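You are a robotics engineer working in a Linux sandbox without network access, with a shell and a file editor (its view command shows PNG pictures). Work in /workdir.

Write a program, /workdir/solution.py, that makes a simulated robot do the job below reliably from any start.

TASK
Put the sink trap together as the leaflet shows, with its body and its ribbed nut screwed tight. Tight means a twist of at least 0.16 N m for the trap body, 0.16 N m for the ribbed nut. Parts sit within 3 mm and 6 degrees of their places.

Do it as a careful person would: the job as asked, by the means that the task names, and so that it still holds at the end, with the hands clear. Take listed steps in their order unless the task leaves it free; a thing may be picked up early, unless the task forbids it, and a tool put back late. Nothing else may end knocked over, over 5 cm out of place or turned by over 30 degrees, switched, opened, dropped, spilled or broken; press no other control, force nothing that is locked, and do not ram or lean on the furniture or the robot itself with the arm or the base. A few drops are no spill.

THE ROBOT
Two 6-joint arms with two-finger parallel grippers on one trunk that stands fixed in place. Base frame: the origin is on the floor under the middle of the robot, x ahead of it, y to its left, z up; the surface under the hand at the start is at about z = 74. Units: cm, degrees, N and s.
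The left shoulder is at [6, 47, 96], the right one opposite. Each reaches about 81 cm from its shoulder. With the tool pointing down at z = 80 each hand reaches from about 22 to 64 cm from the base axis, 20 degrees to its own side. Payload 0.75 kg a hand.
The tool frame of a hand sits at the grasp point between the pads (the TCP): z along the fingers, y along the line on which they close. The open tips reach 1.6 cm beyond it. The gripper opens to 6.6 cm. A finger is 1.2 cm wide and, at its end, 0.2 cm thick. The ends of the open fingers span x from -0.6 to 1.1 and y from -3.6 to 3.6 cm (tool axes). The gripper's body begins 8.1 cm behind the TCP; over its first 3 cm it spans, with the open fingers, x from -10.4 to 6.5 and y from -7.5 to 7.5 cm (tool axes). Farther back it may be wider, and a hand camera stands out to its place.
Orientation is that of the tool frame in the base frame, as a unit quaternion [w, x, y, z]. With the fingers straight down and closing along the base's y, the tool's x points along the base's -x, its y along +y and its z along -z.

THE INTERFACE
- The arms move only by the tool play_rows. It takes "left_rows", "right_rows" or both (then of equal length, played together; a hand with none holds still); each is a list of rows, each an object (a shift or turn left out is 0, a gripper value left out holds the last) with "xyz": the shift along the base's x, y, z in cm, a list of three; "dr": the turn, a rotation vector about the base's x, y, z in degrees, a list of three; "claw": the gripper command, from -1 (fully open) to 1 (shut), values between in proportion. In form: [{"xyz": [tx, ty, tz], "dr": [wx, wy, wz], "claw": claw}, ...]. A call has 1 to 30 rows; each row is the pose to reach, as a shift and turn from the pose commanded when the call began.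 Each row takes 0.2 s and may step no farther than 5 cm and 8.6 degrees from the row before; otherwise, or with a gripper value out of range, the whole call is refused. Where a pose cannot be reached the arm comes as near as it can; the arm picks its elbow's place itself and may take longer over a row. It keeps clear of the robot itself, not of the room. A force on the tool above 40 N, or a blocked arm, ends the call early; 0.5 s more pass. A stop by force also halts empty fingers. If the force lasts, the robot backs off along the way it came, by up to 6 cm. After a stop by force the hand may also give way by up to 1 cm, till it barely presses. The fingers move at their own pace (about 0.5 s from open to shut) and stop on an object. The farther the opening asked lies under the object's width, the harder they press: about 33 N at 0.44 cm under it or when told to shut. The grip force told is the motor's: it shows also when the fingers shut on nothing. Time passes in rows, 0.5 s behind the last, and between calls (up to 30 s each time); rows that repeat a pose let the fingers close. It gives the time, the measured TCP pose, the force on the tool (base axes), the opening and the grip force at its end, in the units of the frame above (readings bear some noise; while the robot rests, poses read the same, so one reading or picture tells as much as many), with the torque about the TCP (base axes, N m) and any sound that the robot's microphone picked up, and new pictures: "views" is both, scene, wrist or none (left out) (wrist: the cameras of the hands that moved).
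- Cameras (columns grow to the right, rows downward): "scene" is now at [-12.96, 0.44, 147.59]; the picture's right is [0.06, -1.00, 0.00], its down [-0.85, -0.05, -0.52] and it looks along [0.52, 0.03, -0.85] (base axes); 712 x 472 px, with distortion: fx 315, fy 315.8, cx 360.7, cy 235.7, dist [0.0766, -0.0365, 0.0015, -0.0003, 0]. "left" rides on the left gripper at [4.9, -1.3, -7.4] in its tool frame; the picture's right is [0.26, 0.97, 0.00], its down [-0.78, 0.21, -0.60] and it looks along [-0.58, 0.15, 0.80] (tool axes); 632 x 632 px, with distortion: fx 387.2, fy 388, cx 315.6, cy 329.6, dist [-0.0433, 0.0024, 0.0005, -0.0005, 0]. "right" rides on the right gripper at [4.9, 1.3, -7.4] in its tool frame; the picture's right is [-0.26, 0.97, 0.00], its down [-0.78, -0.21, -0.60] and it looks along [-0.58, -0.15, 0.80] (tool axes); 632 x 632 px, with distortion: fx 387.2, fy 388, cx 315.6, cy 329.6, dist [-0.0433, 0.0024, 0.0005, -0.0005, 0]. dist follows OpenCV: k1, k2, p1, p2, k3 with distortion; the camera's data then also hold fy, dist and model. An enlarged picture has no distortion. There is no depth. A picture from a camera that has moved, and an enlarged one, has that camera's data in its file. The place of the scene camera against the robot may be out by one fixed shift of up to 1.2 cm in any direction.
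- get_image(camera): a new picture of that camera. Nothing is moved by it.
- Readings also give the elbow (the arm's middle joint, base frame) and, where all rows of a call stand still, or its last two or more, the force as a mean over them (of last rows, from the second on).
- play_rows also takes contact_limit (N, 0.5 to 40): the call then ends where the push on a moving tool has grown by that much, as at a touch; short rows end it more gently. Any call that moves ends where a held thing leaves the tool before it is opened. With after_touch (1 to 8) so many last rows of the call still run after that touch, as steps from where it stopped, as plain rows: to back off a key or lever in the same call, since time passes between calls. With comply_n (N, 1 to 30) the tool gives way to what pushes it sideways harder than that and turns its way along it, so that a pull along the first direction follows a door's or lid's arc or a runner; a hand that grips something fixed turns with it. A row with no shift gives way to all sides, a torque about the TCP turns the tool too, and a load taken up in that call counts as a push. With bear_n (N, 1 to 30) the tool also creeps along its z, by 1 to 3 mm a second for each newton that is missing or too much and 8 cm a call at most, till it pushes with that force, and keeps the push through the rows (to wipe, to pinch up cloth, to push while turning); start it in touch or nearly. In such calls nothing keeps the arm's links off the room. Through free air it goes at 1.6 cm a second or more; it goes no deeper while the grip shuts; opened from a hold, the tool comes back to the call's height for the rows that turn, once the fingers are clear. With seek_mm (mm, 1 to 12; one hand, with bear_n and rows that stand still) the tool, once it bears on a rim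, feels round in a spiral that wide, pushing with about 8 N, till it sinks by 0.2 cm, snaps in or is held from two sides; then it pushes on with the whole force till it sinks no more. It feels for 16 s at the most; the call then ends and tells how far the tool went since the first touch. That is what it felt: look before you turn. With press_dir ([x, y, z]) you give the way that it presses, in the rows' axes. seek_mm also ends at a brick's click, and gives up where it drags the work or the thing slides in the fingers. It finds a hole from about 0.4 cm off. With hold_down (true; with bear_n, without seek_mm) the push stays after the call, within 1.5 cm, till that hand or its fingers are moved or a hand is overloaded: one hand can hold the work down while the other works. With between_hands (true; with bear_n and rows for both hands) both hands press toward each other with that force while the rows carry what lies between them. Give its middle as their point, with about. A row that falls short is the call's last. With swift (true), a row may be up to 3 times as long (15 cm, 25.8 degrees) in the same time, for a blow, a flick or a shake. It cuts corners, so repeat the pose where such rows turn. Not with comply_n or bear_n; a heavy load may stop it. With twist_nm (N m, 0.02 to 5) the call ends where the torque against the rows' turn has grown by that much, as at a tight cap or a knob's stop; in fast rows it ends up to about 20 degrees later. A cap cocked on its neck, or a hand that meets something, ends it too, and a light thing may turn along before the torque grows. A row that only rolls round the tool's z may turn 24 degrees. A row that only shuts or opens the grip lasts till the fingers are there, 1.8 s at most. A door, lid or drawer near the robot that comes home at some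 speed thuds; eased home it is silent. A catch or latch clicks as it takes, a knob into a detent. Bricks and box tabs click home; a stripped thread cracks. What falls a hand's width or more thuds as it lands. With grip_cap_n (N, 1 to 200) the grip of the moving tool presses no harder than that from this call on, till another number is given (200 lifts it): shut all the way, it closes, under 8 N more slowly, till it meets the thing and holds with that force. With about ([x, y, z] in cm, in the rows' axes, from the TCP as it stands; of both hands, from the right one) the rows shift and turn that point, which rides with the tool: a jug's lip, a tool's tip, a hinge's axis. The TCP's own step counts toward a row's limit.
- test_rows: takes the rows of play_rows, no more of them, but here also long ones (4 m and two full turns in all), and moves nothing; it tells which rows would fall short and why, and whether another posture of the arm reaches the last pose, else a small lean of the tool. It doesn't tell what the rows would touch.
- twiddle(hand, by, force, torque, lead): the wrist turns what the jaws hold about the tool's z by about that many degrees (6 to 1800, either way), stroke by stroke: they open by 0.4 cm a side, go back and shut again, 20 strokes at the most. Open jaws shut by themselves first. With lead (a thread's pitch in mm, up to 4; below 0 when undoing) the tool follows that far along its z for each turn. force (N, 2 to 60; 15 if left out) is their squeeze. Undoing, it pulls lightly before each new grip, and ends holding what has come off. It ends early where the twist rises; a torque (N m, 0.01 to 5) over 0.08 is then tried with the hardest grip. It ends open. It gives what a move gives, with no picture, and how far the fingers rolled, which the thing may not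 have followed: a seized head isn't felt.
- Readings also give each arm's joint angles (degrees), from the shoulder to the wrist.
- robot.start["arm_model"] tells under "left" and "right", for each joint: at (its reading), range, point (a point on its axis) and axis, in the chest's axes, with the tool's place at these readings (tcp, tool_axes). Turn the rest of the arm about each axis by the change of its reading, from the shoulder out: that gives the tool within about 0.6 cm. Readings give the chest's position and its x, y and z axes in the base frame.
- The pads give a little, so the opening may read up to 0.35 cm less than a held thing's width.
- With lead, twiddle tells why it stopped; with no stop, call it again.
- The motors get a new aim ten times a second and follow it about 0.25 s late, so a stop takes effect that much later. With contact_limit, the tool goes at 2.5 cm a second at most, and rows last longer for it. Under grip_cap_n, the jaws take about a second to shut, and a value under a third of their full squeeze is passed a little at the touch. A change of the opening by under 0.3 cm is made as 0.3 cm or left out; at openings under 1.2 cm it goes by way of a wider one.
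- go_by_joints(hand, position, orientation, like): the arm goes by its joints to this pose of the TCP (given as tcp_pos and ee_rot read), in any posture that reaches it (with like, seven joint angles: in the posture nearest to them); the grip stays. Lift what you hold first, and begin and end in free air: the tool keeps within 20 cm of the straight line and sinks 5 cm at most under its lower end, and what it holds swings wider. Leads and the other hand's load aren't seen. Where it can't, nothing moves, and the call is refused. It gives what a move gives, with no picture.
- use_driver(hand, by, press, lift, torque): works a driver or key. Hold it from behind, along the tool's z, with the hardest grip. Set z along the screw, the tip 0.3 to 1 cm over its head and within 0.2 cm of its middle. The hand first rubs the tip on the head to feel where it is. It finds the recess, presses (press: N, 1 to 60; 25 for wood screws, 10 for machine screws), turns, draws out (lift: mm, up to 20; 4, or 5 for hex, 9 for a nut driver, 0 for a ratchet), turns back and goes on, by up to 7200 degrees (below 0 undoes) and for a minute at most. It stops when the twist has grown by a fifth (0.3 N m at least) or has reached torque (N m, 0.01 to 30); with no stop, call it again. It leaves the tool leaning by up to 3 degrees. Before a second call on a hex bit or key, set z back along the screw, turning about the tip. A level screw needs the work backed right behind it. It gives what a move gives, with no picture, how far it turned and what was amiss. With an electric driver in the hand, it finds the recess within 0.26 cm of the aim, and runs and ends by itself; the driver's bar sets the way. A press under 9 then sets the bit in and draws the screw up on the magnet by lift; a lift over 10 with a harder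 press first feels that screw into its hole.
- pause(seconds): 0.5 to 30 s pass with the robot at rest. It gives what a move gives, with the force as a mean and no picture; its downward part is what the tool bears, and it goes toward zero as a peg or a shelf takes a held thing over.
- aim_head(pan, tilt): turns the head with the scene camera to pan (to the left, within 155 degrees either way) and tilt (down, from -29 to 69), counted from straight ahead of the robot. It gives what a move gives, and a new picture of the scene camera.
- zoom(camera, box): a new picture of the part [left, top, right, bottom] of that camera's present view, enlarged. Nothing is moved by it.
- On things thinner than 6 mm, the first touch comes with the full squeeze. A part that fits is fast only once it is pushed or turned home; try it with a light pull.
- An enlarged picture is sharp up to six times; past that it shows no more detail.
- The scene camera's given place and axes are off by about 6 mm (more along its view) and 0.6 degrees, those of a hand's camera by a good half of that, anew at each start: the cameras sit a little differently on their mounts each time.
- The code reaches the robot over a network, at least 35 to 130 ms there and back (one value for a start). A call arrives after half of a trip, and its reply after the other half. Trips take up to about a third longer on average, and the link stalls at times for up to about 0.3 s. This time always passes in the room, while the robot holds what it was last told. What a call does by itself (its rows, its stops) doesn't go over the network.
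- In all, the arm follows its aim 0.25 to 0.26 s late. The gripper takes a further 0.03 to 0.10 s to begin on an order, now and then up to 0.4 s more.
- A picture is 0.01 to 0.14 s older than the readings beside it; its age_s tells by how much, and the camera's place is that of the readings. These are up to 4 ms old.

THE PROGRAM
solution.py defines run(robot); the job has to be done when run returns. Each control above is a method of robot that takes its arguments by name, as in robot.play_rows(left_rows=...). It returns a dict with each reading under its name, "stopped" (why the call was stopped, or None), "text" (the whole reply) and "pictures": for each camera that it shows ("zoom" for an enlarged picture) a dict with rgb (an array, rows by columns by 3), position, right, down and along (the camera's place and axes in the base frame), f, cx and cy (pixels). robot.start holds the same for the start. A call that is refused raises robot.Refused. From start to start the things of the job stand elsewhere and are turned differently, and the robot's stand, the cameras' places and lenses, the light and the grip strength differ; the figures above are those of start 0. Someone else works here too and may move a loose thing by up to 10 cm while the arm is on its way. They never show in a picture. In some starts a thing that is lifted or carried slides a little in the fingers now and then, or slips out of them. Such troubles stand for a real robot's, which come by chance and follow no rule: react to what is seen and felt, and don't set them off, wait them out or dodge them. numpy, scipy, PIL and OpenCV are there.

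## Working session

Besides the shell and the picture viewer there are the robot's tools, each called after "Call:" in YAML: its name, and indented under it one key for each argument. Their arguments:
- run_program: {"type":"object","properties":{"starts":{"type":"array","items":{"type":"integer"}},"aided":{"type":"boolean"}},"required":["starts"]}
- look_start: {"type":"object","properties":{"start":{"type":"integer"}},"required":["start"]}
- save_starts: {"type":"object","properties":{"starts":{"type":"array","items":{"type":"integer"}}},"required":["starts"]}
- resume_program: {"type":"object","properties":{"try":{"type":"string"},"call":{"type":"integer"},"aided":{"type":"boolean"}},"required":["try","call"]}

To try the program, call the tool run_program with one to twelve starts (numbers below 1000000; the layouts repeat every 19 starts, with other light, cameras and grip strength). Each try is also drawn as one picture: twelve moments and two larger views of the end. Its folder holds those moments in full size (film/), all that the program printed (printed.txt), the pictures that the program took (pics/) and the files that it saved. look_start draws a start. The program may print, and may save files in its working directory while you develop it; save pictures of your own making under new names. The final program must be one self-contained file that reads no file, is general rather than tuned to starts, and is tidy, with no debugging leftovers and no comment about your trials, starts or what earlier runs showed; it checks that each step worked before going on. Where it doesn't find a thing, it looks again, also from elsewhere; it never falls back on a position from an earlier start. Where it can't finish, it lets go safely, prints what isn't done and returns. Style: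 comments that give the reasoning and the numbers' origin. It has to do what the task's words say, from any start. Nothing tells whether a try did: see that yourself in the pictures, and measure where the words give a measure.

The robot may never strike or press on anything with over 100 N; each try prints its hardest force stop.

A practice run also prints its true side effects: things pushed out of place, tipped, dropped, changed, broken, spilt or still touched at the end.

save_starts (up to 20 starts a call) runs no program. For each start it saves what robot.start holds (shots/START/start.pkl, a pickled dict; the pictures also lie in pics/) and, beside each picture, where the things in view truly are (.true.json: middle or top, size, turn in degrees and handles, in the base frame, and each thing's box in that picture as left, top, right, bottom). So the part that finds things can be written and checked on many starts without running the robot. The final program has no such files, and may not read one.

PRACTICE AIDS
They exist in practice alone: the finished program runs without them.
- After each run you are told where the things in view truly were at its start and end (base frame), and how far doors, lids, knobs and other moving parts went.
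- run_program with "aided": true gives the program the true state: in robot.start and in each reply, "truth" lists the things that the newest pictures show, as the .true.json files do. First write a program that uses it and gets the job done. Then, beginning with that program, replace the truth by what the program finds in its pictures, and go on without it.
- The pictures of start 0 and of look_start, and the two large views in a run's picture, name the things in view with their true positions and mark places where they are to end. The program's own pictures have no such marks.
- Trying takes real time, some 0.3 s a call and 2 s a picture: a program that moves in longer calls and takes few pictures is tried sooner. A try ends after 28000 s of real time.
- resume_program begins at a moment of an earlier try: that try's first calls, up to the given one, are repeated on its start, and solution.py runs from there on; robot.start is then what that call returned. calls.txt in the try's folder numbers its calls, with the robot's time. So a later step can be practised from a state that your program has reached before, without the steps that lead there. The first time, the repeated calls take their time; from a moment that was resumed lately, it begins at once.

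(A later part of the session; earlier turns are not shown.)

```bash
cd /workdir; cat src/e_arm.py
```

```text
# ------------------------------------------------------------------------------------------
# Moving.  The joints are waist, shoulder, elbow, forearm roll, wrist pitch and tool roll.
# ------------------------------------------------------------------------------------------
UPPER_ARM, FOREARM, HAND, CRANK = 30.59, 30.0, 19.97, 11.23     # from the robot's arm_model
# Inside the joints' ranges, and clear of the stretched elbow and the straight wrist.
LOWEST = np.array([-170, -95, 24, -168, 12, -172])
HIGHEST = np.array([170, 66, 170, 168, 120, 172])
MIRRORED = np.array([1, 0, 0, 1, 0, 1])     # the left arm reads these joints the other way round
SHOULDER, ROLL = np.eye(6)[[1, 5]]


class Arm:
    """One arm.  Its poses and angles are the true ones as far as they are known, not the read."""

    def __init__(self, robot, side, belief):
        self.robot, self.side, self.belief = robot, side, belief
        self.sign = 1 if side == "left" else -1
        self.shoulder = np.array(robot.start["chest position"]) + [6, 47 * self.sign, 0]
        self.offset = belief.add(Angles(), [1.0, 1.5, 1.5, 2.5, 2.5, 2.5])      # true less read
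        self.note(robot.start)
        self.command = self.read.copy()     # the angles that the robot is commanding
        self.slack = 0.1                    # the waist's friction as a shift of the tool; it is learnt
        self.load = None                    # the part that it holds
        self.parking = pose([30, 38 * self.sign, 107], DOWN)     # hides none of the board
        self.parked = False
        self.other = self.stopped = None

    def note(self, reply):
        def reading(name):
            return reply[f"{self.side}_{name}"]
        w, x, y, z = reading("ee_rot")
        axes = Rotation.from_quat([x, y, z, w]).as_matrix()
        # The angles and the quaternion are rounded to 0.1 degree and the place to 0.1 mm;
        # together they give the angles several times finer.
        self.posture = list(reading("joint angles"))
        told = np.delete(self.posture, 2) * np.where(MIRRORED, -self.sign, 1)
        tool, weights = self.tool(told), np.array([[8.0]] * 3 + [[1.0]] * 3)
        miss = np.r_[reading("tcp_pos") - tool[:3, 3], turn_of(axes @ tool[:3, :3].T)]
        slope = self.jacobian(told, tool[:3, 3]) * weights
        self.read = told + np.linalg.solve(slope.T @ slope + np.eye(6), slope.T @ (miss * weights[:, 0]))
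        self.read_pose = self.tool(self.read)
        self.force = np.array(reply.get(f"{self.side}_mean force", reading("force")), float)
        self.twist = -axes[:, 2] @ reading("torque")        # what the roll joint alone bears
        self.width = reading("gripper_width")

    def chain(self, angles):
        """The tool's pose, and each joint's axis and a point on it."""
        waist = yaw(angles[0])
        fore = waist @ pitch(angles[1] + angles[2])
        rolled = fore @ yaw(angles[3])
        tool = rolled @ pitch(angles[4]) @ yaw(angles[5])
        elbow = self.shoulder + UPPER_ARM * (waist @ pitch(angles[1] + CRANK))[:, 2]
        wrist = elbow + FOREARM * fore[:, 2]
        return (pose(wrist + HAND * tool[:, 2], tool),
                np.array([UP, waist[:, 1], waist[:, 1], fore[:, 2], rolled[:, 1], tool[:, 2]]),
                np.array([self.shoulder, self.shoulder, elbow, wrist, wrist, wrist]))

    def tool(self, angles):
        return self.chain(angles)[0]

    def solve(self, tool):
        """The angles for a pose of the tool, elbow up; out of reach, those of the stretched arm."""
        to_wrist = tool[:3, 3] - HAND * tool[:3, 2] - self.shoulder
        bend = np.arccos(min((to_wrist @ to_wrist - UPPER_ARM ** 2 - FOREARM ** 2)
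                             / (2 * UPPER_ARM * FOREARM), 1.0))
        waist = bearing(to_wrist)
        shoulder = np.degrees(np.arctan2(length(to_wrist[:2]), to_wrist[2]) - np.arctan2(
            FOREARM * np.sin(bend), UPPER_ARM + FOREARM * np.cos(bend))) - CRANK
        elbow = np.degrees(bend) + CRANK
        rest = (yaw(waist) @ pitch(shoulder + elbow)).T @ tool[:3, :3]
        return np.r_[waist, shoulder, elbow, np.degrees([np.arctan2(rest[1, 2], rest[0, 2]),
                                                         np.arccos(np.clip(rest[2, 2], -1, 1)),
                                                         np.arctan2(rest[2, 1], -rest[2, 0])])]

    def freedom(self, angles):
        """How many degrees the angles are from the nearest limit."""
        read = angles - self.offset.value
        return min((read - LOWEST).min(), (HIGHEST - read).min())

    @property
    def angles(self):
        return self.read + self.offset.value

    @property
    def pose(self):
        return self.tool(self.angles)

    def jacobian(self, angles, point):
        _, axes, origins = self.chain(angles)
        return np.r_[np.radians(np.cross(axes, point - origins)).T, axes.T]

    def slope(self, point, size):
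        result = np.zeros((6, size))
        result[:, self.offset.slot] = self.jacobian(self.angles, point)
        return result

    def call(self, control, **arguments):
        try:
            reply = control(**arguments)
        except self.robot.Refused as refusal:
            self.stopped = f"refused: {refusal}"
            return
        self.stopped = reply.get("stopped")
        self.note(reply)
        self.other.note(reply)

    def play(self, rows, **options):
        self.call(self.robot.play_rows, **{f"{self.side}_rows": rows}, **options)
        if self.stopped:
            self.settle()

    def send(self, commands, **options):
        """Command a list of angles, in rows that the robot takes.  False if it stopped early."""
        before, chain = self.read, [self.command]
        for command in commands:
            step = inverse(self.tool(chain[-1])) @ self.tool(command)
            count = int(max(length(step[:3, 3]) / 4.5, length(turn_of(step[:3, :3])) / 8)) + 1
            chain += list(np.linspace(chain[-1], command, count + 1)[1:])
        self.command = chain[-1]
        for first in range(0, len(chain) - 1, 30):
            start, *poses = [self.tool(command) for command in chain[first:first + 31]]
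            self.play([{"xyz": (at[:3, 3] - start[:3, 3]).tolist(),
                        "dr": turn_of(at[:3, :3] @ start[:3, :3].T).tolist()} for at in poses], **options)
            if self.stopped:
                break
        # The offsets change a little with posture.
        self.belief.loosen(self.offset, 0.01 * np.sqrt(np.abs(self.read - before)[:3].sum()))
        return not self.stopped

    def settle(self):
        """Rows count from a commanded pose that the robot doesn't tell at the start or after a
        stop.  This sets it outright, to what holds the arm where it is."""
        self.command, stopped = self.read + self.lead(self.read, 0), self.stopped
        tool = self.tool(self.command)
        self.call(self.robot.go_by_joints, hand=self.side, like=self.posture, position=tool[:3, 3].tolist(),
                  orientation=np.roll(Rotation.from_matrix(tool[:3, :3]).as_quat(), 1).tolist())
        self.stopped = stopped

    def lead(self, angles, ways):
        """By how much the command has to lie beyond joints that turn these ways (-1 to 1).  The
        sag and the friction were measured by coming to many postures from both sides."""
        reach = length((self.chain(angles)[2][3] - self.shoulder)[:2])
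        sideways = np.prod(np.sin(np.radians(angles[3:5])))
        sag = np.array([0, 0.03 * reach, 0.33, -0.38 * sideways, 0.06, 0])
        return np.array([0.18, 0.27 + 0.019 * reach, 0.36, 0.18, 0.3, 0.2]) * ways - sag

    def follow(self, path, sinking=False, **options):
        """Go through a list of angles.  The command leads each moving joint by its friction, so
        that the joint itself keeps to the path.  In the end the lead is taken back, or the joint
        would creep on; with sinking, the joints that will lower the tool keep theirs."""
        goals = np.array(path) - self.offset.value
        ways = np.clip(np.diff(np.r_[[self.read], goals], axis=0) / 0.03, -1, 1)
        ways[-1] = np.clip((goals[-1] - np.r_[[self.read], goals][-4:][0]) / 0.03, -1, 1)
        kept = ways[-1] * sinking * (np.abs(self.sinking(path[-1])) > 0.1)
        commands = [goal + self.lead(goal, way) for goal, way in zip(goals, ways)]
        done = self.send(commands + commands[-1:] + [goals[-1] + self.lead(goals[-1], kept)], **options)
        if done and np.abs(self.read - goals[-1]).max() > 2.5:      # it is held up, or out of reach
            self.settle()
            self.stopped, done = "it fell short", False
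        return done

    def sinking(self, angles):
        """How the joints turn for each cm that the tool sinks."""
        return self.solve(pose(-UP) @ self.tool(angles)) - angles

    def run_up(self, tool):
        """The end of a path that arrives with the joints already turning as they do in sinking."""
        end = self.solve(tool)
        back = np.clip(5 * self.sinking(end), -0.6, 0.6)
        return [end - back * share for share in (1, 1, 0.67, 0.33, 0)]

    def shift(self, steps, **options):
        """Rows that only shift: they scatter by 0.3 mm, rows that also turn by three times that."""
        self.command = self.solve(pose(steps[-1]) @ self.tool(self.command))
        self.play([{"xyz": [float(x) for x in step]} for step in steps], **options)

    def as_read(self, step):
        """The shift that has to be commanded for a true one."""
        change = np.linalg.solve(self.jacobian(self.angles, self.pose[:3, 3]), np.r_[step, 0, 0, 0])
        return (self.jacobian(self.read, self.read_pose[:3, 3]) @ change)[:3]

    def behind(self):
        """How far the tool stays above where its command would sink it in free air.  Each cm of
        that is a push of about 10 N; friction alone accounts for up to 4 mm."""
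        ways = np.sign(self.sinking(self.angles))
        return self.read_pose[2, 3] - self.tool(self.command - self.lead(self.read, ways))[2, 3]

    def glide(self, goal, point, within=0.03):
        """Sink in steps till a point of the tool frame is at goal, steering sideways on the way.
        Returns False if the tool comes to bear on something before."""
        free = np.clip(self.force[2], 4, 6)         # what the joints' friction alone reads as
        for _ in range(30):
            here = apply(self.pose, point)
            miss = goal - here
            if miss[2] > -0.08:
                return True
            outward = heading(self.angles[0])
            across = np.cross(UP, outward)
            sideways = miss @ across * (abs(miss @ across) > within)
            # Outward it is steered by the elbow, which answers at once only while it is turning.
            gain = 0.7 * min(1.0, abs(self.sinking(self.angles)[2]) / 0.8)
            step = gain * (miss @ outward) * outward + sideways * across
            step[2] = min(max(miss[2], np.clip(0.4 * miss[2], -1.0, -0.25)), -0.12)
            # The waist rests amid its friction; a brief extra shift takes it to the edge and over.
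            nudge = across * np.sign(sideways) * self.slack
            step = self.as_read(step)
            self.shift([0.5 * step + nudge, step + nudge, step + nudge, step])
            overshoot = ((apply(self.pose, point) - here) @ across - sideways) * np.sign(sideways)
            self.slack = float(np.clip(self.slack - 0.25 * overshoot, 0.03, 0.25))
            if self.stopped or self.behind() > (0.15 if self.force[2] > free + 4 else 0.8):
                break
        return False

    def sidestep(self, goal, point):
        """Shift on the level till a point of the tool frame is at goal, or just past it."""
        way = unit((goal - apply(self.pose, point)) * [1, 1, 0])
        for _ in range(6):
            miss = (goal - apply(self.pose, point)) @ way
            if miss < 0.04:
                break
            step, nudge = self.as_read(0.8 * miss * way), self.slack * way
            self.shift([0.5 * step + nudge, step + nudge, step + nudge, step])

    def rock(self, point, vector, drop):
        """Turn slowly about a point of the tool frame while that sinks a little.  The command is
        only added to, since coming to it anew would put the tool up to 3 mm off in height."""
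        start = self.pose
        path = np.array([self.solve(about(apply(start, point), share * vector, -share * drop * UP) @ start)
                         for share in np.linspace(0.05, 1, 20)]) - self.angles
        nudge = (self.lead(self.read, np.sign(path[-1])) - self.lead(self.read, 0)) * MIRRORED
        self.send([*(self.command + path + nudge), self.command + path[-1] + nudge, self.command + path[-1]])

    def push(self, force):
        """What the command needs on top to press the upright tool down with a force.  Shoulder
        and elbow give 4.6 and 4 N m for each degree by which they are held back."""
        levers = np.degrees(self.jacobian(self.angles, self.pose[:3, 3])[2]) / 100
        return -force * levers * [0, 1 / 4.6, 1 / 4.0, 0, 0, 0]

    def by_joints(self, start, end):
        """A path that turns all joints evenly, starting and ending gently."""
        far = length(self.tool(end)[:3, 3] - self.tool(start)[:3, 3])
        count = int(max(far / 2.2, np.abs(end - start).max() / 4.5)) + 2
        return [start + (end - start) * (1 - np.cos(np.pi * i / count)) / 2 for i in range(1, count + 1)]

    def straight(self, start, end, step=0.8):
        """A path on which the tool goes in a straight line between two poses."""
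        shift, vector = end[:3, 3] - start[:3, 3], turn_of(end[:3, :3] @ start[:3, :3].T)
        count = int(max(length(shift) / step, length(vector) / 4)) + 1
        return [self.solve(about(start[:3, 3], vector * i / count, shift * i / count) @ start)
                for i in range(1, count + 1)]

    def open_to(self, width):
        self.play([{"claw": float(np.clip(1 - 2 * width / WIDEST, -1, 1))}] * 3)
```

```bash
cd /workdir; cat src/f_world.py
```

```text
# ------------------------------------------------------------------------------------------
# The workplace: where things are, from the pictures.
# ------------------------------------------------------------------------------------------
TABLE, BOARD, BOARD_SIZE = 74.0, 74.8, np.array([32.0, 86.0])       # the board is 8 mm thick
BARS = 0.8                      # the rings lie on two bars each, this high
# The parts' tints less the board's, and how far they stray with the light and the view.
WHITE, BLACK = (0.05, 0.35, -0.02), (-0.85, 0.25, -0.02)
TINTS = {BOWL: WHITE, BASKET: (-0.7, 0.07, 0.23), SEAL: BLACK, BODY: (0.25, 0.35, -0.02),
         PIPE: (-0.15, 0.27, -0.02), WASHER: (-0.4, 1.15, -0.16), NUT: WHITE, SOCKET: WHITE,
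         GRID: (-0.3, 0.37, -0.02), STOPPER: BLACK}
TINT_SPREAD = np.array([0.4, 0.25, 0.1])


def attitudes(shape):
    """The ways in which a part can rest on a flat top, each with whether its bearing matters."""
    ways = [(np.eye(3), shape is BODY)]
    if shape in (BOWL, NUT, SOCKET, GRID):
        ways.append((pitch(180), False))
    if shape is BODY:       # on its side it rolls by 11 degrees either way, till the outlet bears
        ways += [(turn([90 * way, 0, 0]) @ yaw(-11 * way), True) for way in (1, -1)]
    elif shape not in (SEAL, WASHER, GRID):     # a tapered one lies with its axis off the level
        ways.append((pitch(90 - {BASKET: 3, SOCKET: 11, STOPPER: -19}.get(shape, 0)), True))
    return ways


def resting(shape, axes, middle, level=BOARD):
    """The pose of a part with these axes, its middle over a place and its lowest point on a level."""
    place = np.r_[middle[:2], 0] - axes @ shape.middle
    return pose([*place[:2], level - (shape.skin @ axes[2]).min()], axes)


def tint_misfit(tint, expected):
    return np.square((tint - expected) / TINT_SPREAD).sum(-1)


class World:
    def __init__(self, robot):
        self.robot, self.belief = robot, Belief()
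        self.arms = [Arm(robot, side, self.belief) for side in ("left", "right")]
        for arm, other in zip(self.arms, self.arms[::-1]):
            arm.other = other
            # The task gives the mounts' errors: some 3 mm and 0.3 degrees.
            arm.camera = self.belief.add(Camera(arm.side, robot.start["pictures"][arm.side], arm),
                                         [0.3, 0.3, 0.4, 0.3, 0.3, 0.3])
            arm.fingers = self.belief.add(Part(FINGERS[1], fingers_at(WIDEST), arm), 0.0)
        picture = robot.aim_head(pan=0, tilt=50)["pictures"]["scene"]
        self.scene = self.belief.add(Camera("scene", picture), [1.0, 1.0, 1.0, 0.7, 0.7, 0.7])
        self.parts = {shape: self.belief.add(Part(shape), 0.0) for shape in PARTS}
        self.board = None       # its near right and far left corners
        self.bars = []          # points on the bars that the rings lie on
        self.site = None        # where the trap is built
        self.prepared = False   # whether the arms' errors have been learnt

    def picture(self, camera, points=None):
        """A new view from a camera: all of it, or enlarged round some points."""
        wide = camera.wide
        if points is None:
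            view = View(self.robot.get_image(camera=camera.name)["pictures"][camera.name])
        else:
            wide.pose = camera.pose
            pixels, size = wide.project(points), np.array([wide.width, wide.height])
            low, high = np.clip(pixels.min(0), 0, size), np.clip(pixels.max(0), 0, size)
            half = size * np.clip(((high - low) / size).max(), 1 / 6, 1) / 2
            middle = np.clip((low + high) / 2, half, size - half)
            frame = np.r_[middle - half, middle + half].astype(int).tolist()
            view = View(self.robot.zoom(camera=camera.name, box=frame)["pictures"]["zoom"])
        view.camera, view.pose = camera, camera.pose
        return view

    def in_the_way(self, camera, part):
        """All that may hide a part from a camera."""
        things = [other.thing() for other in self.parts.values() if other.found and other is not part]
        for arm in self.arms:
            if part is not arm.fingers:
                things.append(Thing(fingers_at(arm.width), arm.pose))
            if camera is not arm.camera:
                things.append(Thing([(PALM, np.eye(4))], arm.pose))
        return things

    def doubt(self, camera, part):
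        """How the part's pose against the camera hangs on the belief, its covariance, and what
        the edges' noise doesn't cover: the models' sizes tell the distance to 0.5 % only."""
        middle, size = apply(part.pose, part.pivot), len(self.belief.cov)
        slope, sight = part.slope(middle, size) - camera.slope(middle, size), middle - camera.pose[:3, 3]
        floor = np.diag(np.square([0.01] * 3 + [0.3] * 3))
        floor[:3, :3] += 0.005 ** 2 * np.outer(sight, sight)
        return slope, slope @ self.belief.cov @ slope.T, floor

    def fit(self, view, part):
        """A part's outline laid on a view's edges near where it is believed to be; None where too
        little of it would show to tell."""
        view.pose, thing = view.camera.pose, part.thing()
        others = self.in_the_way(view.camera, part)
        if thing.outline(view, others)[3].sum() < 6:
            return None
        _, doubt, floor = self.doubt(view.camera, part)
        locate(view, thing, others, 2.5 * doubt + 9 * floor)
        return thing

    def measure(self, view, part):
        """Learn from a part's fit.  Returns whether it is there, or None if the view can't tell."""
        thing = self.fit(view, part)
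        # A true fit has 50 to 90 % of its outline on edges, the bare board gives under 20 %.
        return thing and bool(thing.match > 0.4 and thing.seen > 5 and self.learn(view, part, thing))

    def measure_from(self, guesses, spread, views, part):
        """Measure a part anew from the best of several guesses of its pose on its carrier."""
        def merit(guess):
            part.local = guess
            things = [self.fit(view, part) for view in views]
            return sum((thing.match - 0.3) * thing.seen for thing in things if thing)
        self.belief.forget(part, spread)
        part.local = max(guesses, key=merit) if len(guesses) > 1 else guesses[0]
        return any([self.measure(view, part) for view in views])

    def learn(self, view, part, thing):
        """The filter's update by a fit, unless that lies too far from what was expected."""
        normal, pull = thing.evidence
        normal = normal + 1e-6 * np.eye(6)
        fit, total = inverse(view.pose) @ thing.pose, np.zeros(len(self.belief.cov))
        for _ in range(3):      # the first errors are several degrees, so the update is iterated
            view.pose = view.camera.pose
            slope, doubt, floor = self.doubt(view.camera, part)
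            evidence = pull + normal @ (part.thing().motion_to(view.pose @ fit) + slope @ total)
            blend = np.linalg.inv(np.eye(6) + normal @ (doubt + floor))
            surprise = np.linalg.solve(normal, evidence) @ blend @ evidence
            if surprise > 40 and not total.any():       # chance gives some 6, hardly ever 25
                return False
            gain = self.belief.cov @ slope.T @ blend
            self.belief.nudge(gain @ evidence - total)
            total = gain @ evidence
        cov = self.belief.cov - gain @ normal @ slope @ self.belief.cov
        self.belief.cov = (cov + cov.T) / 2
        return True

    def find_board(self):
        """The board is the rectangle of its size that is bluest inside its rim against outside."""
        view = self.picture(self.scene)
        ground = np.stack(np.meshgrid(np.arange(10, 90, 0.5), np.arange(-70, 70, 0.5), [BOARD],
                                      indexing="ij"), -1)[:, :, 0]
        pixels = view.project(ground.reshape(-1, 3)).reshape(*ground.shape[:2], 2).astype(np.float32)
        colour = np.log(cv2.remap(view.rgb, pixels, None, cv2.INTER_LINEAR) + 10.0)
        sizes = [(2 * BOARD_SIZE[::-1] + more).astype(int) for more in (-7, 1, 9)]      # bands of 2 cm
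        sums = [cv2.boxFilter(colour[..., 2] - colour[..., 0], -1, size.tolist(), normalize=False)
                for size in sizes]
        inside, outside = np.diff(sums, axis=0) / np.diff(np.prod(sizes, axis=1))[:, None, None]
        best = np.unravel_index(np.argmax(inside - outside), inside.shape)
        if (inside - outside)[best] < 0.1:      # the board gives about 0.3
            raise Trouble("the board isn't to be seen")
        self.board = ground[best][:2] + np.outer([-0.5, 0.5], BOARD_SIZE)

    def level(self, points, margin=0.0):
        """The height of what lies under some points: the board, taken wider by margin, or the table."""
        over = np.all((points[..., :2] > self.board[0] - margin) & (points[..., :2] < self.board[1] + margin), -1)
        return np.where(over, BOARD, TABLE)

    def places(self, step, margin):
        """Points step apart all over the board and a margin round it."""
        xs, ys = (np.linspace(low - margin, high + margin, int((high - low + 2 * margin) / step) + 2)
                  for low, high in self.board.T)
        return np.array([(x, y, BOARD) for x in xs for y in ys])

    def tiles(self):
        """Four enlarged views that cover the board, and overlap by more than any part's size."""
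        x, y = self.board.mean(0)
        return [self.picture(self.scene, np.array([(x + dx, y + along + dy, z) for dy in (-17, 17)
                                                   for dx, z in ((-21, TABLE), (21, TABLE + 6))]))
                for along in (-33, -11, 11, 33)]

    def trap(self):
        return [part for part in self.parts.values() if part.fitted]

    def with_riders(self, part):
        """A part, and for the bowl all that is fitted to it."""
        return self.trap() if part.shape is BOWL and part.fitted else [part]

    def riders(self, part):
        return [(other.shape, inverse(part.pose) @ other.pose) for other in self.with_riders(part)]

    def tipped(self, shape, place):
        """The axes of a part that stands half over the board's edge near a place, if one is near."""
        beyond = np.r_[self.board[0] - place[:2], place[:2] - self.board[1]]
        angle = np.degrees(np.arcsin(min((BOARD - TABLE) / shape.radius, 0.4)))
        return [turn(angle * heading(270 + 90 * side)) for side in np.flatnonzero(np.abs(beyond) < 6)]

    def candidates(self, views, part, margin):
        """The likeliest poses of a part, or of the trap so far, on the board or within a margin."""
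        shape, members = part.shape, self.riders(part)
        ways = [(np.eye(3), self.parts[BODY].fitted)] if len(members) > 1 else attitudes(shape)
        ways = [[yaw(angle) @ axes for angle in range(0, 360, 15 if matters else 360)] for axes, matters in ways]
        # An outline keeps its form over a sixth of the distance from the camera.
        step = min(np.linalg.norm(self.places(4, 0) - views[0].place, axis=1)) / 6
        rough = [[] for _ in range(len(ways) + 1)]
        for place in self.places(step, margin):
            view = min(views, key=lambda view: view.off_middle(place))
            level = self.level(place, 2.5) + BARS / 2 * (shape in RINGS)
            starts = [(kind, resting(shape, axes, place, level)) for kind, way in enumerate(ways) for axes in way]
            starts += [(-1, resting(shape, axes, place, TABLE)) for axes in self.tipped(shape, place)]
            for kind, start in starts if view.off_middle(place) < 1 else ():
                thing = Thing(members, start)
                for merit, move in slide_search(view, thing, (), 0.6 * step, grain=0.17):
                    moved = view.on_level(view.project(apply(move, thing.middle)), thing.middle[2])[0]
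                    if self.level(moved, margin + 3) == BOARD and (kind >= 0 or self.level(moved, -2.5) < BOARD):
                        rough[kind].append((merit, Thing(members, pose(moved - thing.middle) @ start), view))
        board = {view: view.tint(self.places(2, -1)) for view in views}

        def merit_of(match, thing, view):
            return match - 0.1 * tint_misfit(view.tint(thing.face(view)) - board[view], TINTS[shape])
        for kind, entries in enumerate(rough):
            entries = sorted(entries, key=lambda entry: -entry[0])[:40]
            for _, thing, _ in sorted(entries, key=lambda entry: -merit_of(*entry))[:7]:
                view, start = min(views, key=lambda view: view.off_middle(thing.middle)), thing.pose
                settle(view, thing, (), start, np.diag(np.square(self.spread(part, start))),
                       reaches=(0.5, 0.3, 0.2, 0.12, 0.07, 0.05))
                # The plainest account is preferred: a part that stands, and as it was guessed to.
                # Long edges, as the board's, fit a lying part's sides but not its ends.
                strained = 0.05 * (kind > 0 and shape is not BODY) + 0.004 * abs(lean(thing.pose) - lean(start))
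                if thing.seen > 8:
                    yield merit_of((thing.match + thing.least_match) / 2, thing, view) - strained, part, thing, view

    def spread(self, part, at):
        """How well a part's pose is known from its resting on something alone."""
        low = apply(at, part.shape.skin)
        low = low[low[:, 2] < low[:, 2].min() + 1]
        # The scene camera may be out by 1.5 cm, and a part that is over the board's edge tips.
        if (self.level(low, -1.0) < self.level(low, 2.5)).any():
            return 3, 3, 0.5, 10, 10, 10
        if part.shape in RINGS:         # it may be on its bars or beside them
            return 3, 3, 0.4, 3, 3, 1
        return (3, 3, 0.02, 0.1, 0.1, 10) if abs(at[2, 2]) > 0.99 else (3, 3, 0.1, 3, 3, 10)

    def search(self, views, parts, margin=2.0, least=0.27):
        """Find some parts anywhere.  The fits that account for the most outline come first, and
        what they hide or stand on is no longer open to the others."""
        for part in self.trap():
            part.found = self.parts[BOWL].found
        fits = [fit for part in parts for fit in self.candidates(views, part, margin) if fit[0] > least]
        for _, part, thing, view in sorted(fits, key=lambda fit: (0.2 - fit[0]) * np.sqrt(fit[2].seen)):
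            others = self.in_the_way(view.camera, part)
            if (not part.found and len(thing.face(view, others)) > 0.5 * len(thing.face(view))
                    and all(gap(other.members, other.pose, skin(thing.members, thing.pose)) > -0.4
                            for other in others)):
                spread = self.spread(part, thing.pose)
                part.local, part.finder = thing.pose, view.camera
                if spread[3] < 1:
                    part.local = resting(part.shape, upright(thing.pose)[:3, :3], thing.middle,
                                         self.level(thing.middle))
                self.belief.forget(part, spread)
                part.found = self.learn(view, part, thing)
        for part in self.trap():
            part.found = self.parts[BOWL].found
```

```bash
cd /workdir; cat src/g_plan.py
```

```text
# ------------------------------------------------------------------------------------------
# Planning: grips and routes that keep clear of everything.
# ------------------------------------------------------------------------------------------
PINCH = np.array([0.35, 0.0, 1.15])     # the middle of the fingertips, in the tool frame
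# Where each part is gripped: its width there and the height on its axis.
GRIPS = {BOWL: (5.8, 3.0), BASKET: (1.0, 6.0), SEAL: (0.34, 0.4), BODY: (3.94, 6.9), PIPE: (3.2, 5.0),
         WASHER: (0.31, 0.66), NUT: (4.92, 1.3), SOCKET: (5.44, 3.5), GRID: (6.0, 1.6), STOPPER: (1.8, 2.6)}
# The rubber rings squash and slide out of a grip across them, so they are pinched by the wall,
# at this radius, and as high up as will hold them.
WALLS = {SEAL: 2.73, WASHER: 1.8}
Plan = collections.namedtuple("Plan", "cost arm grip goal", defaults=(np.inf, None, None, None))


def grips(shape, at):
    """The grips on a part at a pose, as (cost, tool in the part's frame), in groups that differ
    by a turn about its axis.  The fingers point downward and close nearly on the level."""
    up = at[2, :3]
    slants = (0, 10, 20, 30) if shape in RINGS else (0, 15, 25, 35, 45, 55, 65, 75, 90, 115, 135)
    # Slanted by some 28 degrees, the hand's camera looks under the part at what it goes onto.
    liked = 8 if shape in RINGS else 28
    for slant in sorted({*slants, *np.negative(slants) * (shape not in RINGS)}, key=lambda s: abs(s - liked)):
        for wall in (1, -1) if shape in RINGS else (0,):
            group = []
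            for side in bearing(up) + np.arange(0, 360, 15):
                axes = yaw(side) @ pitch(-slant) @ DOWN
                if up @ axes[:, 2] < -0.4 and abs(up @ axes[:, 1]) < 0.4:
                    place = GRIPS[shape][1] * UP + wall * WALLS.get(shape, 0) * axes[:, 1]
                    cost = abs(abs(slant) - liked) / 20 + 0.6 * (slant < 0) + 4 * abs(up @ axes[:, 1])
                    group.append((cost, pose(place - axes @ PINCH, axes)))
            yield group


def spins(at):
    return [at @ pose(axes=yaw(angle)) for angle in range(0, 360, 15)]


def opening(shape):
    return min(GRIPS[shape][0] + (1.0 if shape in RINGS else 2.2), WIDEST)


def hand(width):
    return fingers_at(width) + [(PALM, np.eye(4))]


def skin(members, at):
    return np.concatenate([apply(at @ place, shape.skin) for shape, place in members])


def gap(members, at, points):
    """From some shapes at a pose to the nearest of some points (3 cm if it is farther)."""
    local, least = apply(inverse(at), points), 3.0
    for shape, place in members:
        near = local[np.square(local - apply(place, shape.centre)).sum(1) < (shape.size + 3) ** 2]
        for solid in shape.solids if len(near) else ():
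            least = min(least, solid.distance(apply(inverse(place @ solid.frame), near)).min())
    return least


class Room:
    """All that an arm has to keep clear of, as things stand.  The fingers may come right up to
    the parts that are at hand, and those that are gone don't count."""

    def __init__(self, world, arm, at_hand=(), gone=()):
        self.world, self.arm = world, arm
        held = world.with_riders(arm.load) if arm.load else []
        parts = [part for part in world.parts.values() if (part.found or part.fitted) and part not in held]
        links = arm.other.chain(arm.other.angles)[2]
        rods = np.r_[np.linspace(links[1], links[2], 12), np.linspace(links[2], links[3], 12)]
        self.points = np.concatenate(
            [skin(part.members, part.pose) for part in parts if part not in (*at_hand, *gone)]
            + [skin(hand(arm.other.width), arm.other.pose)]
            + world.bars * (not at_hand or at_hand[0].shape not in RINGS)
            + [rods + 4 * way for way in np.r_[np.eye(3), -np.eye(3)]])
        self.near = np.concatenate([np.zeros((0, 3))] + [skin(part.members, part.pose) for part in at_hand])
        # The leaflet leans back by 30 degrees from 2 cm behind the board, or behind a part that
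        # lies there; the wall is 17 cm to the right; the robot's deck and its arms' bases are near.
        (_, right), (far, _) = world.board
        foot = max([far + 1.5] + [skin(part.members, part.pose)[:, 0].max() + 1 for part in parts])
        self.furniture = [Block([(foot + x + 0.45 * z, y, TABLE + z) for x in (0, 50)
                                 for y in (-90, 90) for z in (0, 30)]),
                          box((-50, 150), (right - 60, right - 16), (0, 200)),
                          box((-50, 17.5), (-90, 90), (0, 83.5)),
                          box((-10, 16), (37, 57), (0, 100)), box((-10, 16), (-57, -37), (0, 100))]

    def clearance(self, angles, width, load=()):
        """The least gap round the forearm, the hand and its load.  The fingertips and the load may
        come down to the ground, so their height counts 1 cm more."""
        tool, _, (_, _, elbow, wrist, _, _) = self.arm.chain(angles)
        palm, rest = skin([(PALM, np.eye(4))], tool), skin(fingers_at(width) + list(load), tool)
        along = np.clip((self.points - elbow) @ unit(wrist - elbow), 0, FOREARM)
        forearm = np.linalg.norm(self.points - elbow - np.outer(along, unit(wrist - elbow)), axis=1).min() - 4
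        return min(palm[:, 2].min() - BOARD, (rest[:, 2] - self.world.level(rest, 1)).min() + 1, forearm,
                   gap(hand(width) + list(load), tool, self.points),
                   *[piece.distance(np.r_[palm[::3], rest[::3]]).min() for piece in self.furniture])

    def cost(self, tool):
        """How awkward a pose is for the arm: near a limit, or with the forearm rolled, which brings
        more joints and their friction into a fine move.  The waist steers best, so the fingers
        had better close across the arm."""
        angles = self.arm.solve(tool)
        freedom = self.arm.freedom(angles)
        return np.inf if freedom < 0 else (4 * max(0, 1 - freedom / 12) ** 2 + (angles[3] / 60) ** 2
                                           + 0.4 * abs(tool[:3, 1] @ heading(angles[0])))

    def best(self, choices, width, lift, bound=np.inf):
        """Of some (cost, tool pose, load, anything) the cheapest cost and its last item, once the
        arm and the clearance are counted, there and on the way down from lift cm higher."""
        best = (bound, None)
        priced = [(cost + self.cost(tool), tool, *rest) for cost, tool, *rest in choices]
        for cost, tool, load, item in sorted(priced, key=lambda choice: choice[0]):
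            if cost >= best[0]:
                break
            cost += 0.5 * self.cost(pose(lift * UP) @ tool)
            room = 3.0
            for at in [pose(share * lift * UP) @ tool for share in (0, 0.3, 1)]:
                if cost < best[0] and room > 0.4:
                    room = min(room, self.clearance(self.arm.solve(at), width, load),
                               gap([(PALM, np.eye(4))], at, self.near),
                               20 * gap(fingers_at(width), at, self.near))
            cost += 4 * max(0, 1.3 - room) + 0.3 * max(0, 2.5 - room)
            if room > 0.4 and cost < best[0]:
                best = (cost, item)
        return best if best[1] is not None else (np.inf, None)

    def route(self, goal, width, load):
        """A path by the joints to some angles, raised by the shoulder just where it has to be."""
        arm = self.arm
        path = np.array([arm.angles] + arm.by_joints(arm.angles, goal))
        places = np.array([arm.tool(angles)[:3, 3] for angles in path])
        gone = np.r_[0, np.cumsum(np.linalg.norm(np.diff(places, axis=0), axis=1)
                                  + 0.2 * np.abs(np.diff(path[:, 3:], axis=0)).max(1))]
        # 2 cm of room covers the corners that the joints cut; the two ends may have less.
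        first, last = (self.clearance(angles, width, load) for angles in path[[0, -1]])
        if last < 0:
            return None
        wanted = np.minimum(2.0, np.minimum(first + 0.4 * gone, last + 0.4 * (gone[-1] - gone)) - 0.05)
        lifts = np.zeros(len(path))
        while True:
            smooth = (lifts - 1.2 * np.abs(gone[:, None] - gone)).max(1)
            raised = path - np.outer(smooth, SHOULDER)
            tight = [i for i, angles in enumerate(raised) if self.clearance(angles, width, load) < wanted[i]]
            if not tight:
                break
            lifts[tight] = smooth[tight] + 2
            if lifts.max() > 40:
                return None
        corners = [path[0], *raised, path[-1]]
        return [step for a, b in zip(corners, corners[1:])
                for step in np.linspace(a, b, int(abs(b[1] - a[1]) / 3) + 2)[1:]
                ] if smooth.any() else list(path[1:])


class Planner(World):
    def plan(self, part, start, goals, lift, bound=np.inf):
        """The best arm and grip to take a part from a pose to one of some goals: on the board, or
        on the trap, coming down from lift cm above."""
        stand_in, gone = Part(part.shape, self.riders(part)), self.with_riders(part)
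        stand_in.local, best, width = start, Plan(bound), opening(part.shape)
        # A ring that hangs on a tube is taken above the rim, or the tube would be pinched with it.
        floor = apply(part.carrier.pose, part.carrier.shape.height * UP)[2] + 0.4 if (
            part.carrier and part.shape in RINGS) else 0
        for arm in self.arms:
            here = Room(self, arm, [stand_in] + self.trap() * bool(part.carrier), gone)
            there = Room(self, arm, self.trap() * bool(lift), gone)
            for group in grips(part.shape, start):
                cost, grip = here.best([(cost, start @ grip, (), grip) for cost, grip in group
                                        if apply(start @ grip, PINCH)[2] > floor], width, 4, best.cost)
                if grip is not None:
                    load = [(shape, inverse(grip) @ at) for shape, at in stand_in.members]
                    cost, goal = there.best([(cost, goal @ grip, load, goal) for goal in goals],
                                            width, lift or 3, best.cost)
                    best = best if goal is None else Plan(cost, arm, grip, goal)
        return best if best.arm else Plan()

    def elbow_room(self, place, part):
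        """The gaps on the level from a place to the other parts, and to the bars."""
        clouds = [skin(other.members, other.pose) for other in self.parts.values()
                  if other.found and other not in self.with_riders(part)]
        return [np.array([np.linalg.norm((cloud - place)[:, :2], axis=1).min() for cloud in group])
                for group in (clouds, self.bars)]

    def reaches(self, place):
        return np.array([length((place - arm.shoulder)[:2]) for arm in self.arms])

    def site_cost(self, place):
        """How poor a place is for building the trap.  An upright hand reaches the nut up to 57 cm
        from its shoulder, a slanted one the top up to 63; a hand needs some 9 cm beside the trap."""
        parts, bars = self.elbow_room(place, self.parts[BOWL])
        reaches = self.reaches(place)
        return (np.square(np.maximum(reaches - 54, 0)).sum() / 25 + 5 * max(reaches.min() - 56.5, 0)
                + np.square(np.maximum(9 - parts, 0)).sum() / 5 + 5 * np.maximum(4.5 - bars, 0).sum()
                + 100 * (parts < 4).sum())

    def clearings(self, part):
        """Poses in which a part can be set down, with room round it and well within reach."""
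        def crowding(place):
            parts, bars = self.elbow_room(place, part)
            room = np.r_[parts, bars + 2, length((place - self.site)[:2]) - 5].min() - part.shape.size
            return 3 * max(0, 4 - room)
        free = [(crowding(place), self.reaches(place), place) for place in self.places(2.5, -1.5 - part.shape.size)]
        places = []
        for whose in ([0], [1], [0, 1]) * 2:        # 44 cm from a shoulder is the most comfortable
            cost, _, place = min(free, key=lambda entry: entry[0] + np.abs(entry[1][whose] - 44).max() / 6)
            free = [entry for entry in free if length(entry[2] - place) > 5]
            places.append((cost, place))
        for cost, place in places:
            towards = bearing(self.arms[np.argmin(self.reaches(place))].shoulder - place)
            for axes, lies in [(axes, abs(axes[2, 2]) < 0.5) for axes, _ in attitudes(part.shape) if axes[2, 2] > -0.5]:
                # One that lies is easiest to stand up with its top towards the arm.
                for side in (0, -50, 50) if lies else (0,):
                    at = resting(part.shape, yaw(towards + side - bearing(axes[:, 2])) @ axes, place)
                    yield cost, [at] if lies and part.shape is BODY else spins(at)

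    def relay(self, part, goals=None, lift=0, bound=np.inf):
        """The best way to set a part down elsewhere, so that it can go on to some goals."""
        best = Plan(bound)
        for cost, stops in sorted(self.clearings(part), key=lambda entry: entry[0]):
            first = self.plan(part, part.pose, stops, 0, best.cost - cost)
            if first.arm:
                cost += first.cost
                cost += self.plan(part, first.goal, goals, lift, best.cost - cost).cost if goals else 0
                best = min(best, first._replace(cost=cost), key=lambda plan: plan.cost)
        return best if best.arm else Plan()
```

```bash
cd /workdir; cat src/h_hands.py
```

```text
# ------------------------------------------------------------------------------------------
# Handling: looking, picking up and putting down.
# ------------------------------------------------------------------------------------------
# How far things may have strayed since they were last seen, the likely case first: a part on the
# board, and one in the fingers (it slides along the pads, and turns about the line between them).
NUDGES = ([0.05, 0.05, 0.01, 0.1, 0.1, 0.5], [0.6, 0.6, 0.3, 4, 4, 8])
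SLIDES = ([0.08, 0.01, 0.08, 0.3, 1.5, 0.3], [0.5, 0.05, 0.5, 3, 10, 3])


def corners(points, margin):
    return np.array(list(itertools.product(*zip(points.min(0) - margin, points.max(0) + margin))))


def fits_width(arm, shape):
    """Are the fingers shut on this part?  The pads give by up to 0.35 cm."""
    return max(GRIPS[shape][0] - 0.5, 0.06) < arm.width < GRIPS[shape][0] + (0.12 if shape in RINGS else 0.3)


class Hands(Planner):
    def load_of(self, arm):
        return [(shape, arm.load.local @ at) for shape, at in self.riders(arm.load)] if arm.load else []

    def move(self, arm, path, sinking=False):
        arm.parked = False
        if not arm.follow(path, sinking):
            raise Trouble(f"the {arm.side} arm was stopped ({arm.stopped})")

    def go(self, arm, tool, sinking=False):
        """Take the tool to a pose by a clear route."""
        end = arm.run_up(tool) if sinking else [arm.solve(tool)]
        if arm.freedom(end[-1]) < -4:
            raise Trouble("a pose is out of reach")
        path = Room(self, arm).route(end[0], arm.width, self.load_of(arm))
        if path is not None:
            self.move(arm, path + end[1:], sinking)
        elif arm.other.parked or arm.other.load:
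            raise Trouble("there is no clear way for the arm")
        else:
            self.park(arm.other)
            self.go(arm, tool, sinking)

    def park(self, arm):
        if not arm.parked:
            self.go(arm, arm.parking)
            arm.parked = True

    def withdraw(self, arm, height=None):
        """Rise straight up: by a height, or till the hand and its load are over all beside them."""
        if height is None:
            lowest = skin(fingers_at(arm.width) + self.load_of(arm), arm.pose)[:, 2].min()
            points = Room(self, arm).points
            beside = points[np.linalg.norm((points - apply(arm.pose, PINCH))[:, :2], axis=1) < 4.5]
            height = np.clip(beside[:, 2].max(initial=0) + 1.2 - lowest, 2, 11)
        self.move(arm, arm.straight(arm.pose, pose(height * UP) @ arm.pose))

    def observe_from(self, arm, point):
        """Put an idle hand's camera where it sees a point from the side, as nearly across the other
        camera's view as may be.  A hand that turns over the point sweeps a circle of 13 cm."""
        room, choices = Room(self, arm), []
        # The point is to show 10 degrees under the picture's middle, below the fingers.
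        sight = arm.camera.local[:3, :3] @ unit([0, 0.18, 1])
        for side, slant, far in itertools.product(range(-45, 46, 15), (10, 20, 30, 40), (28, 32, 36)):
            axes = yaw(bearing(point - arm.shoulder) + side) @ pitch(-slant) @ DOWN
            tool = pose(point - axes @ (sight * far + arm.camera.local[:3, 3]), axes)
            apart = abs(wrap(bearing(axes @ sight) - bearing(point - arm.other.camera.pose[:3, 3])))
            choices.append((abs(apart - 90) / 30 + (40 - slant) / 20 + far / 10 + 0.3 * room.cost(tool), tool))
        for cost, tool in sorted(choices, key=lambda choice: choice[0]):
            if (cost < np.inf and room.clearance(arm.solve(tool), arm.width) > 2.5
                    and np.linalg.norm((skin(hand(arm.width), tool) - point)[:, :2], axis=1).min() > 14.5):
                self.go(arm, tool)
                return True
        return False

    def sight(self, views, part, spreads, hinge=None):
        """Measure a part, granting it ever more freedom till it is seen."""
        for spread in spreads:
            self.belief.loosen(part, spread, hinge)
            if any([self.measure(view, part) for view in views]):
                return True
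        return False

    def look_round(self, view):
        """Measure all that stands well inside a view, the nearest first.  Returns who wasn't there.
        While the arm's errors are large a wrong first fit would spoil all the others, so it is
        taken back unless most of them bear it out."""
        middles = {part: apply(part.pose, part.pivot) for part in self.parts.values() if part.found and not part.carrier}
        parts = sorted((part for part in middles if view.off_middle(middles[part]) < 0.9),
                       key=lambda part: length(middles[part] - view.place))
        before = self.belief.copy()
        for first in range(len(parts)):
            there = {part: self.measure(view, part) for part in parts[first:] + parts[:first]}
            absent = [part for part in parts if there[part] is False]
            if sum(map(bool, there.values())) > len(absent):
                return [part for part in absent if length(middles[part] - view.place) < 35]
            self.belief.revert(before)
        return []

    def calibrate(self, arm):
        """The arm's offsets and its camera's mount are learnt from safely above the parts."""
        (near, right), (_, left) = self.board
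        arm.open_to(WIDEST)
        self.measure(self.picture(arm.camera), arm.fingers)
        for x, y, z, side, slant in ((12, 20, 95, -35, 15), (14, 6, 93, -55, 30), (16, 26, 92, 20, 5)):
            tool = pose([near + x, (left + right) / 2 + y * arm.sign, z], yaw(side * arm.sign) @ pitch(-slant) @ DOWN)
            if arm.freedom(arm.solve(tool)) > 3:
                self.go(arm, tool)
                view = self.picture(arm.camera)
                self.look_round(view)
                self.measure(view, arm.fingers)
        self.park(arm)

    def missing(self):
        return [part for part in self.parts.values() if not part.found and not part.carrier]

    def survey(self):
        """With the arms out of the way, see that each thing is where it was, and find what isn't."""
        for arm in self.arms:
            self.park(arm)
        views = self.tiles()
        for part in self.parts.values():
            if part.found and not part.carrier:
                self.belief.loosen(part, [0.1, 0.1, 0, 0, 0, 0])
                there = self.measure(min(views, key=lambda view: view.off_middle(part.pose[:3, 3])), part)
                # What only a hand's camera could make out isn't expected to show from here.
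                part.found = there is not False or part.finder is not self.scene
        self.search(views, self.missing())

    def comb(self, part):
        """Search for a part with the hands' cameras, over the board and the table round it."""
        x, y = self.board.mean(0)
        for arm in sorted(self.arms, key=lambda arm: length(arm.shoulder - part.pose[:3, 3])):
            for aside in (12, 34):
                if not part.found and self.observe_from(arm, np.array([x, y + aside * arm.sign, BOARD])):
                    view = self.picture(arm.camera)
                    for other in self.look_round(view):
                        other.found = other.fitted
                    self.search([view], self.missing(), margin=12, least=0.38)
            self.park(arm)
        if not part.found:
            self.search(self.tiles(), [part], margin=12)

    def pick(self, part, plan):
        """Look from a little way back and from just above, sink round the part, shut and lift."""
        arm, shape = plan.arm, part.shape
        arm.open_to(opening(shape))
        for back, over, spare in ((5, 2.5, 1.2), (0, 1.3, 0.2)):
            tool = part.pose @ plan.grip @ pose([0, 0, -back])
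            points, room = apply(part.pose, shape.skin), Room(self, arm)
            least = max(points[:, 2].max() + over - apply(tool, PINCH)[2], 0)
            hovers = [pose((least + more) * UP) @ tool for more in range(12)]
            self.go(arm, next((at for at in hovers if room.clearance(arm.solve(at), arm.width) > spare), hovers[0]),
                    sinking=True)
            if not self.sight([self.picture(arm.camera, corners(points, 1 + back / 5))], part, NUDGES):
                part.found, part.carrier = False, None
                raise Trouble(f"the {shape.name} isn't where it was")
        mark = apply(part.pose @ plan.grip, PINCH)
        arm.glide(mark, PINCH, within=0.06)
        if length(apply(arm.pose, PINCH) - mark) > 0.5:
            raise Trouble(f"the hand met something at the {shape.name}")
        self.close(arm, part)
        self.withdraw(arm)
        if not self.watch(arm, [arm.camera]):
            raise Trouble(f"the {shape.name} isn't seen in the fingers")

    def close(self, arm, part):
        arm.open_to(0.0)
        if not fits_width(arm, part.shape):
            raise Trouble(f"the fingers didn't get the {part.shape.name}")
        # The fingers centre the part, and a ring's far side tips up by some 5 degrees.
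        local = inverse(arm.pose) @ part.pose
        aside = apply(local, GRIPS[part.shape][1] * UP)[1]
        local[1, 3] += np.sign(aside) * WALLS.get(part.shape, 0) - aside
        spread = [0.15, 0.05, 0.15, 1.5, 2.5, 1.5]
        if part.shape in RINGS:
            local, spread = about(PINCH, [-5 * np.sign(aside), 0, 0]) @ local, [0.15, 0.05, 0.1, 4, 3, 3]
        part.local, part.carrier, arm.load = local, arm, part
        self.belief.forget(part, spread, PINCH)

    def watch(self, arm, cameras, points=()):
        """Measure the load.  Returns the views, which also show some points, if it was seen."""
        part = arm.load
        if not fits_width(arm, part.shape):
            raise Trouble(f"the {part.shape.name} slipped out of the fingers")
        region = np.array([*corners(apply(part.pose, part.shape.skin), 0.7), *points])
        views = [self.picture(camera, region) for camera in cameras]
        return views if self.sight(views, part, SLIDES, PINCH) else None

    def release(self, arm, support=None):
        part, at = arm.load, arm.load.pose
        arm.open_to(opening(part.shape))
        part.local = inverse(support.pose) @ at if support else at
        part.carrier, arm.load = support, None
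        self.belief.forget(part, [0.2, 0.2, 0.1, 2, 2, 3])

    def put_down(self, arm, goal):
        """Set the load down on the board, by touch."""
        part = arm.load
        self.go(arm, pose(3 * UP) @ goal @ inverse(part.local), sinking=True)
        seen = self.watch(arm, [arm.camera])
        tool = goal @ inverse(part.local)
        self.move(arm, arm.run_up(pose(2 * UP) @ tool), sinking=True)
        arm.glide(apply(tool, PINCH) - (0.15 if seen else 1.0) * UP, PINCH, within=0.2)
        self.release(arm)
        part.local = pose((part.pose[:3, 3] - goal[:3, 3]) * [1, 1, 0]) @ goal
        self.belief.forget(part, [0.3, 0.3, *self.spread(part, goal)[2:5], 5])
        self.withdraw(arm)
        part.found = self.sight([self.picture(arm.camera)], part, NUDGES)

    def shift(self, part, plan):
        if not plan.arm:
            raise Trouble(f"there is no way to move the {part.shape.name}")
        self.pick(part, plan)
        self.put_down(plan.arm, plan.goal)

    def put_away(self, arm):
        """Set the load down wherever the grip that the hand has allows."""
        part, room, load = arm.load, Room(self, arm), self.load_of(arm)
        choices = [(cost, goal @ inverse(part.local), load, goal) for cost, goals in self.clearings(part)
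                   for goal in goals]
        _, goal = room.best(choices, opening(part.shape), 3)
        if goal is None:
            raise Trouble(f"there is no place for the {part.shape.name}")
        self.put_down(arm, goal)

    def free(self, arm, anywhere):
        """Get a hand empty and clear after a mishap; if need be it sets its load down where it is."""
        arm.settle()
        part = arm.load
        if part and fits_width(arm, part.shape):
            if not anywhere:
                self.withdraw(arm)
                return self.put_away(arm)
            arm.glide(apply(arm.pose, PINCH) * [1, 1, 0] + TABLE * UP, PINCH, within=0.5)
        if part:
            self.release(arm)
            part.found = False
        if not arm.parked:
            arm.open_to(arm.width + 2)
            self.withdraw(arm)
```

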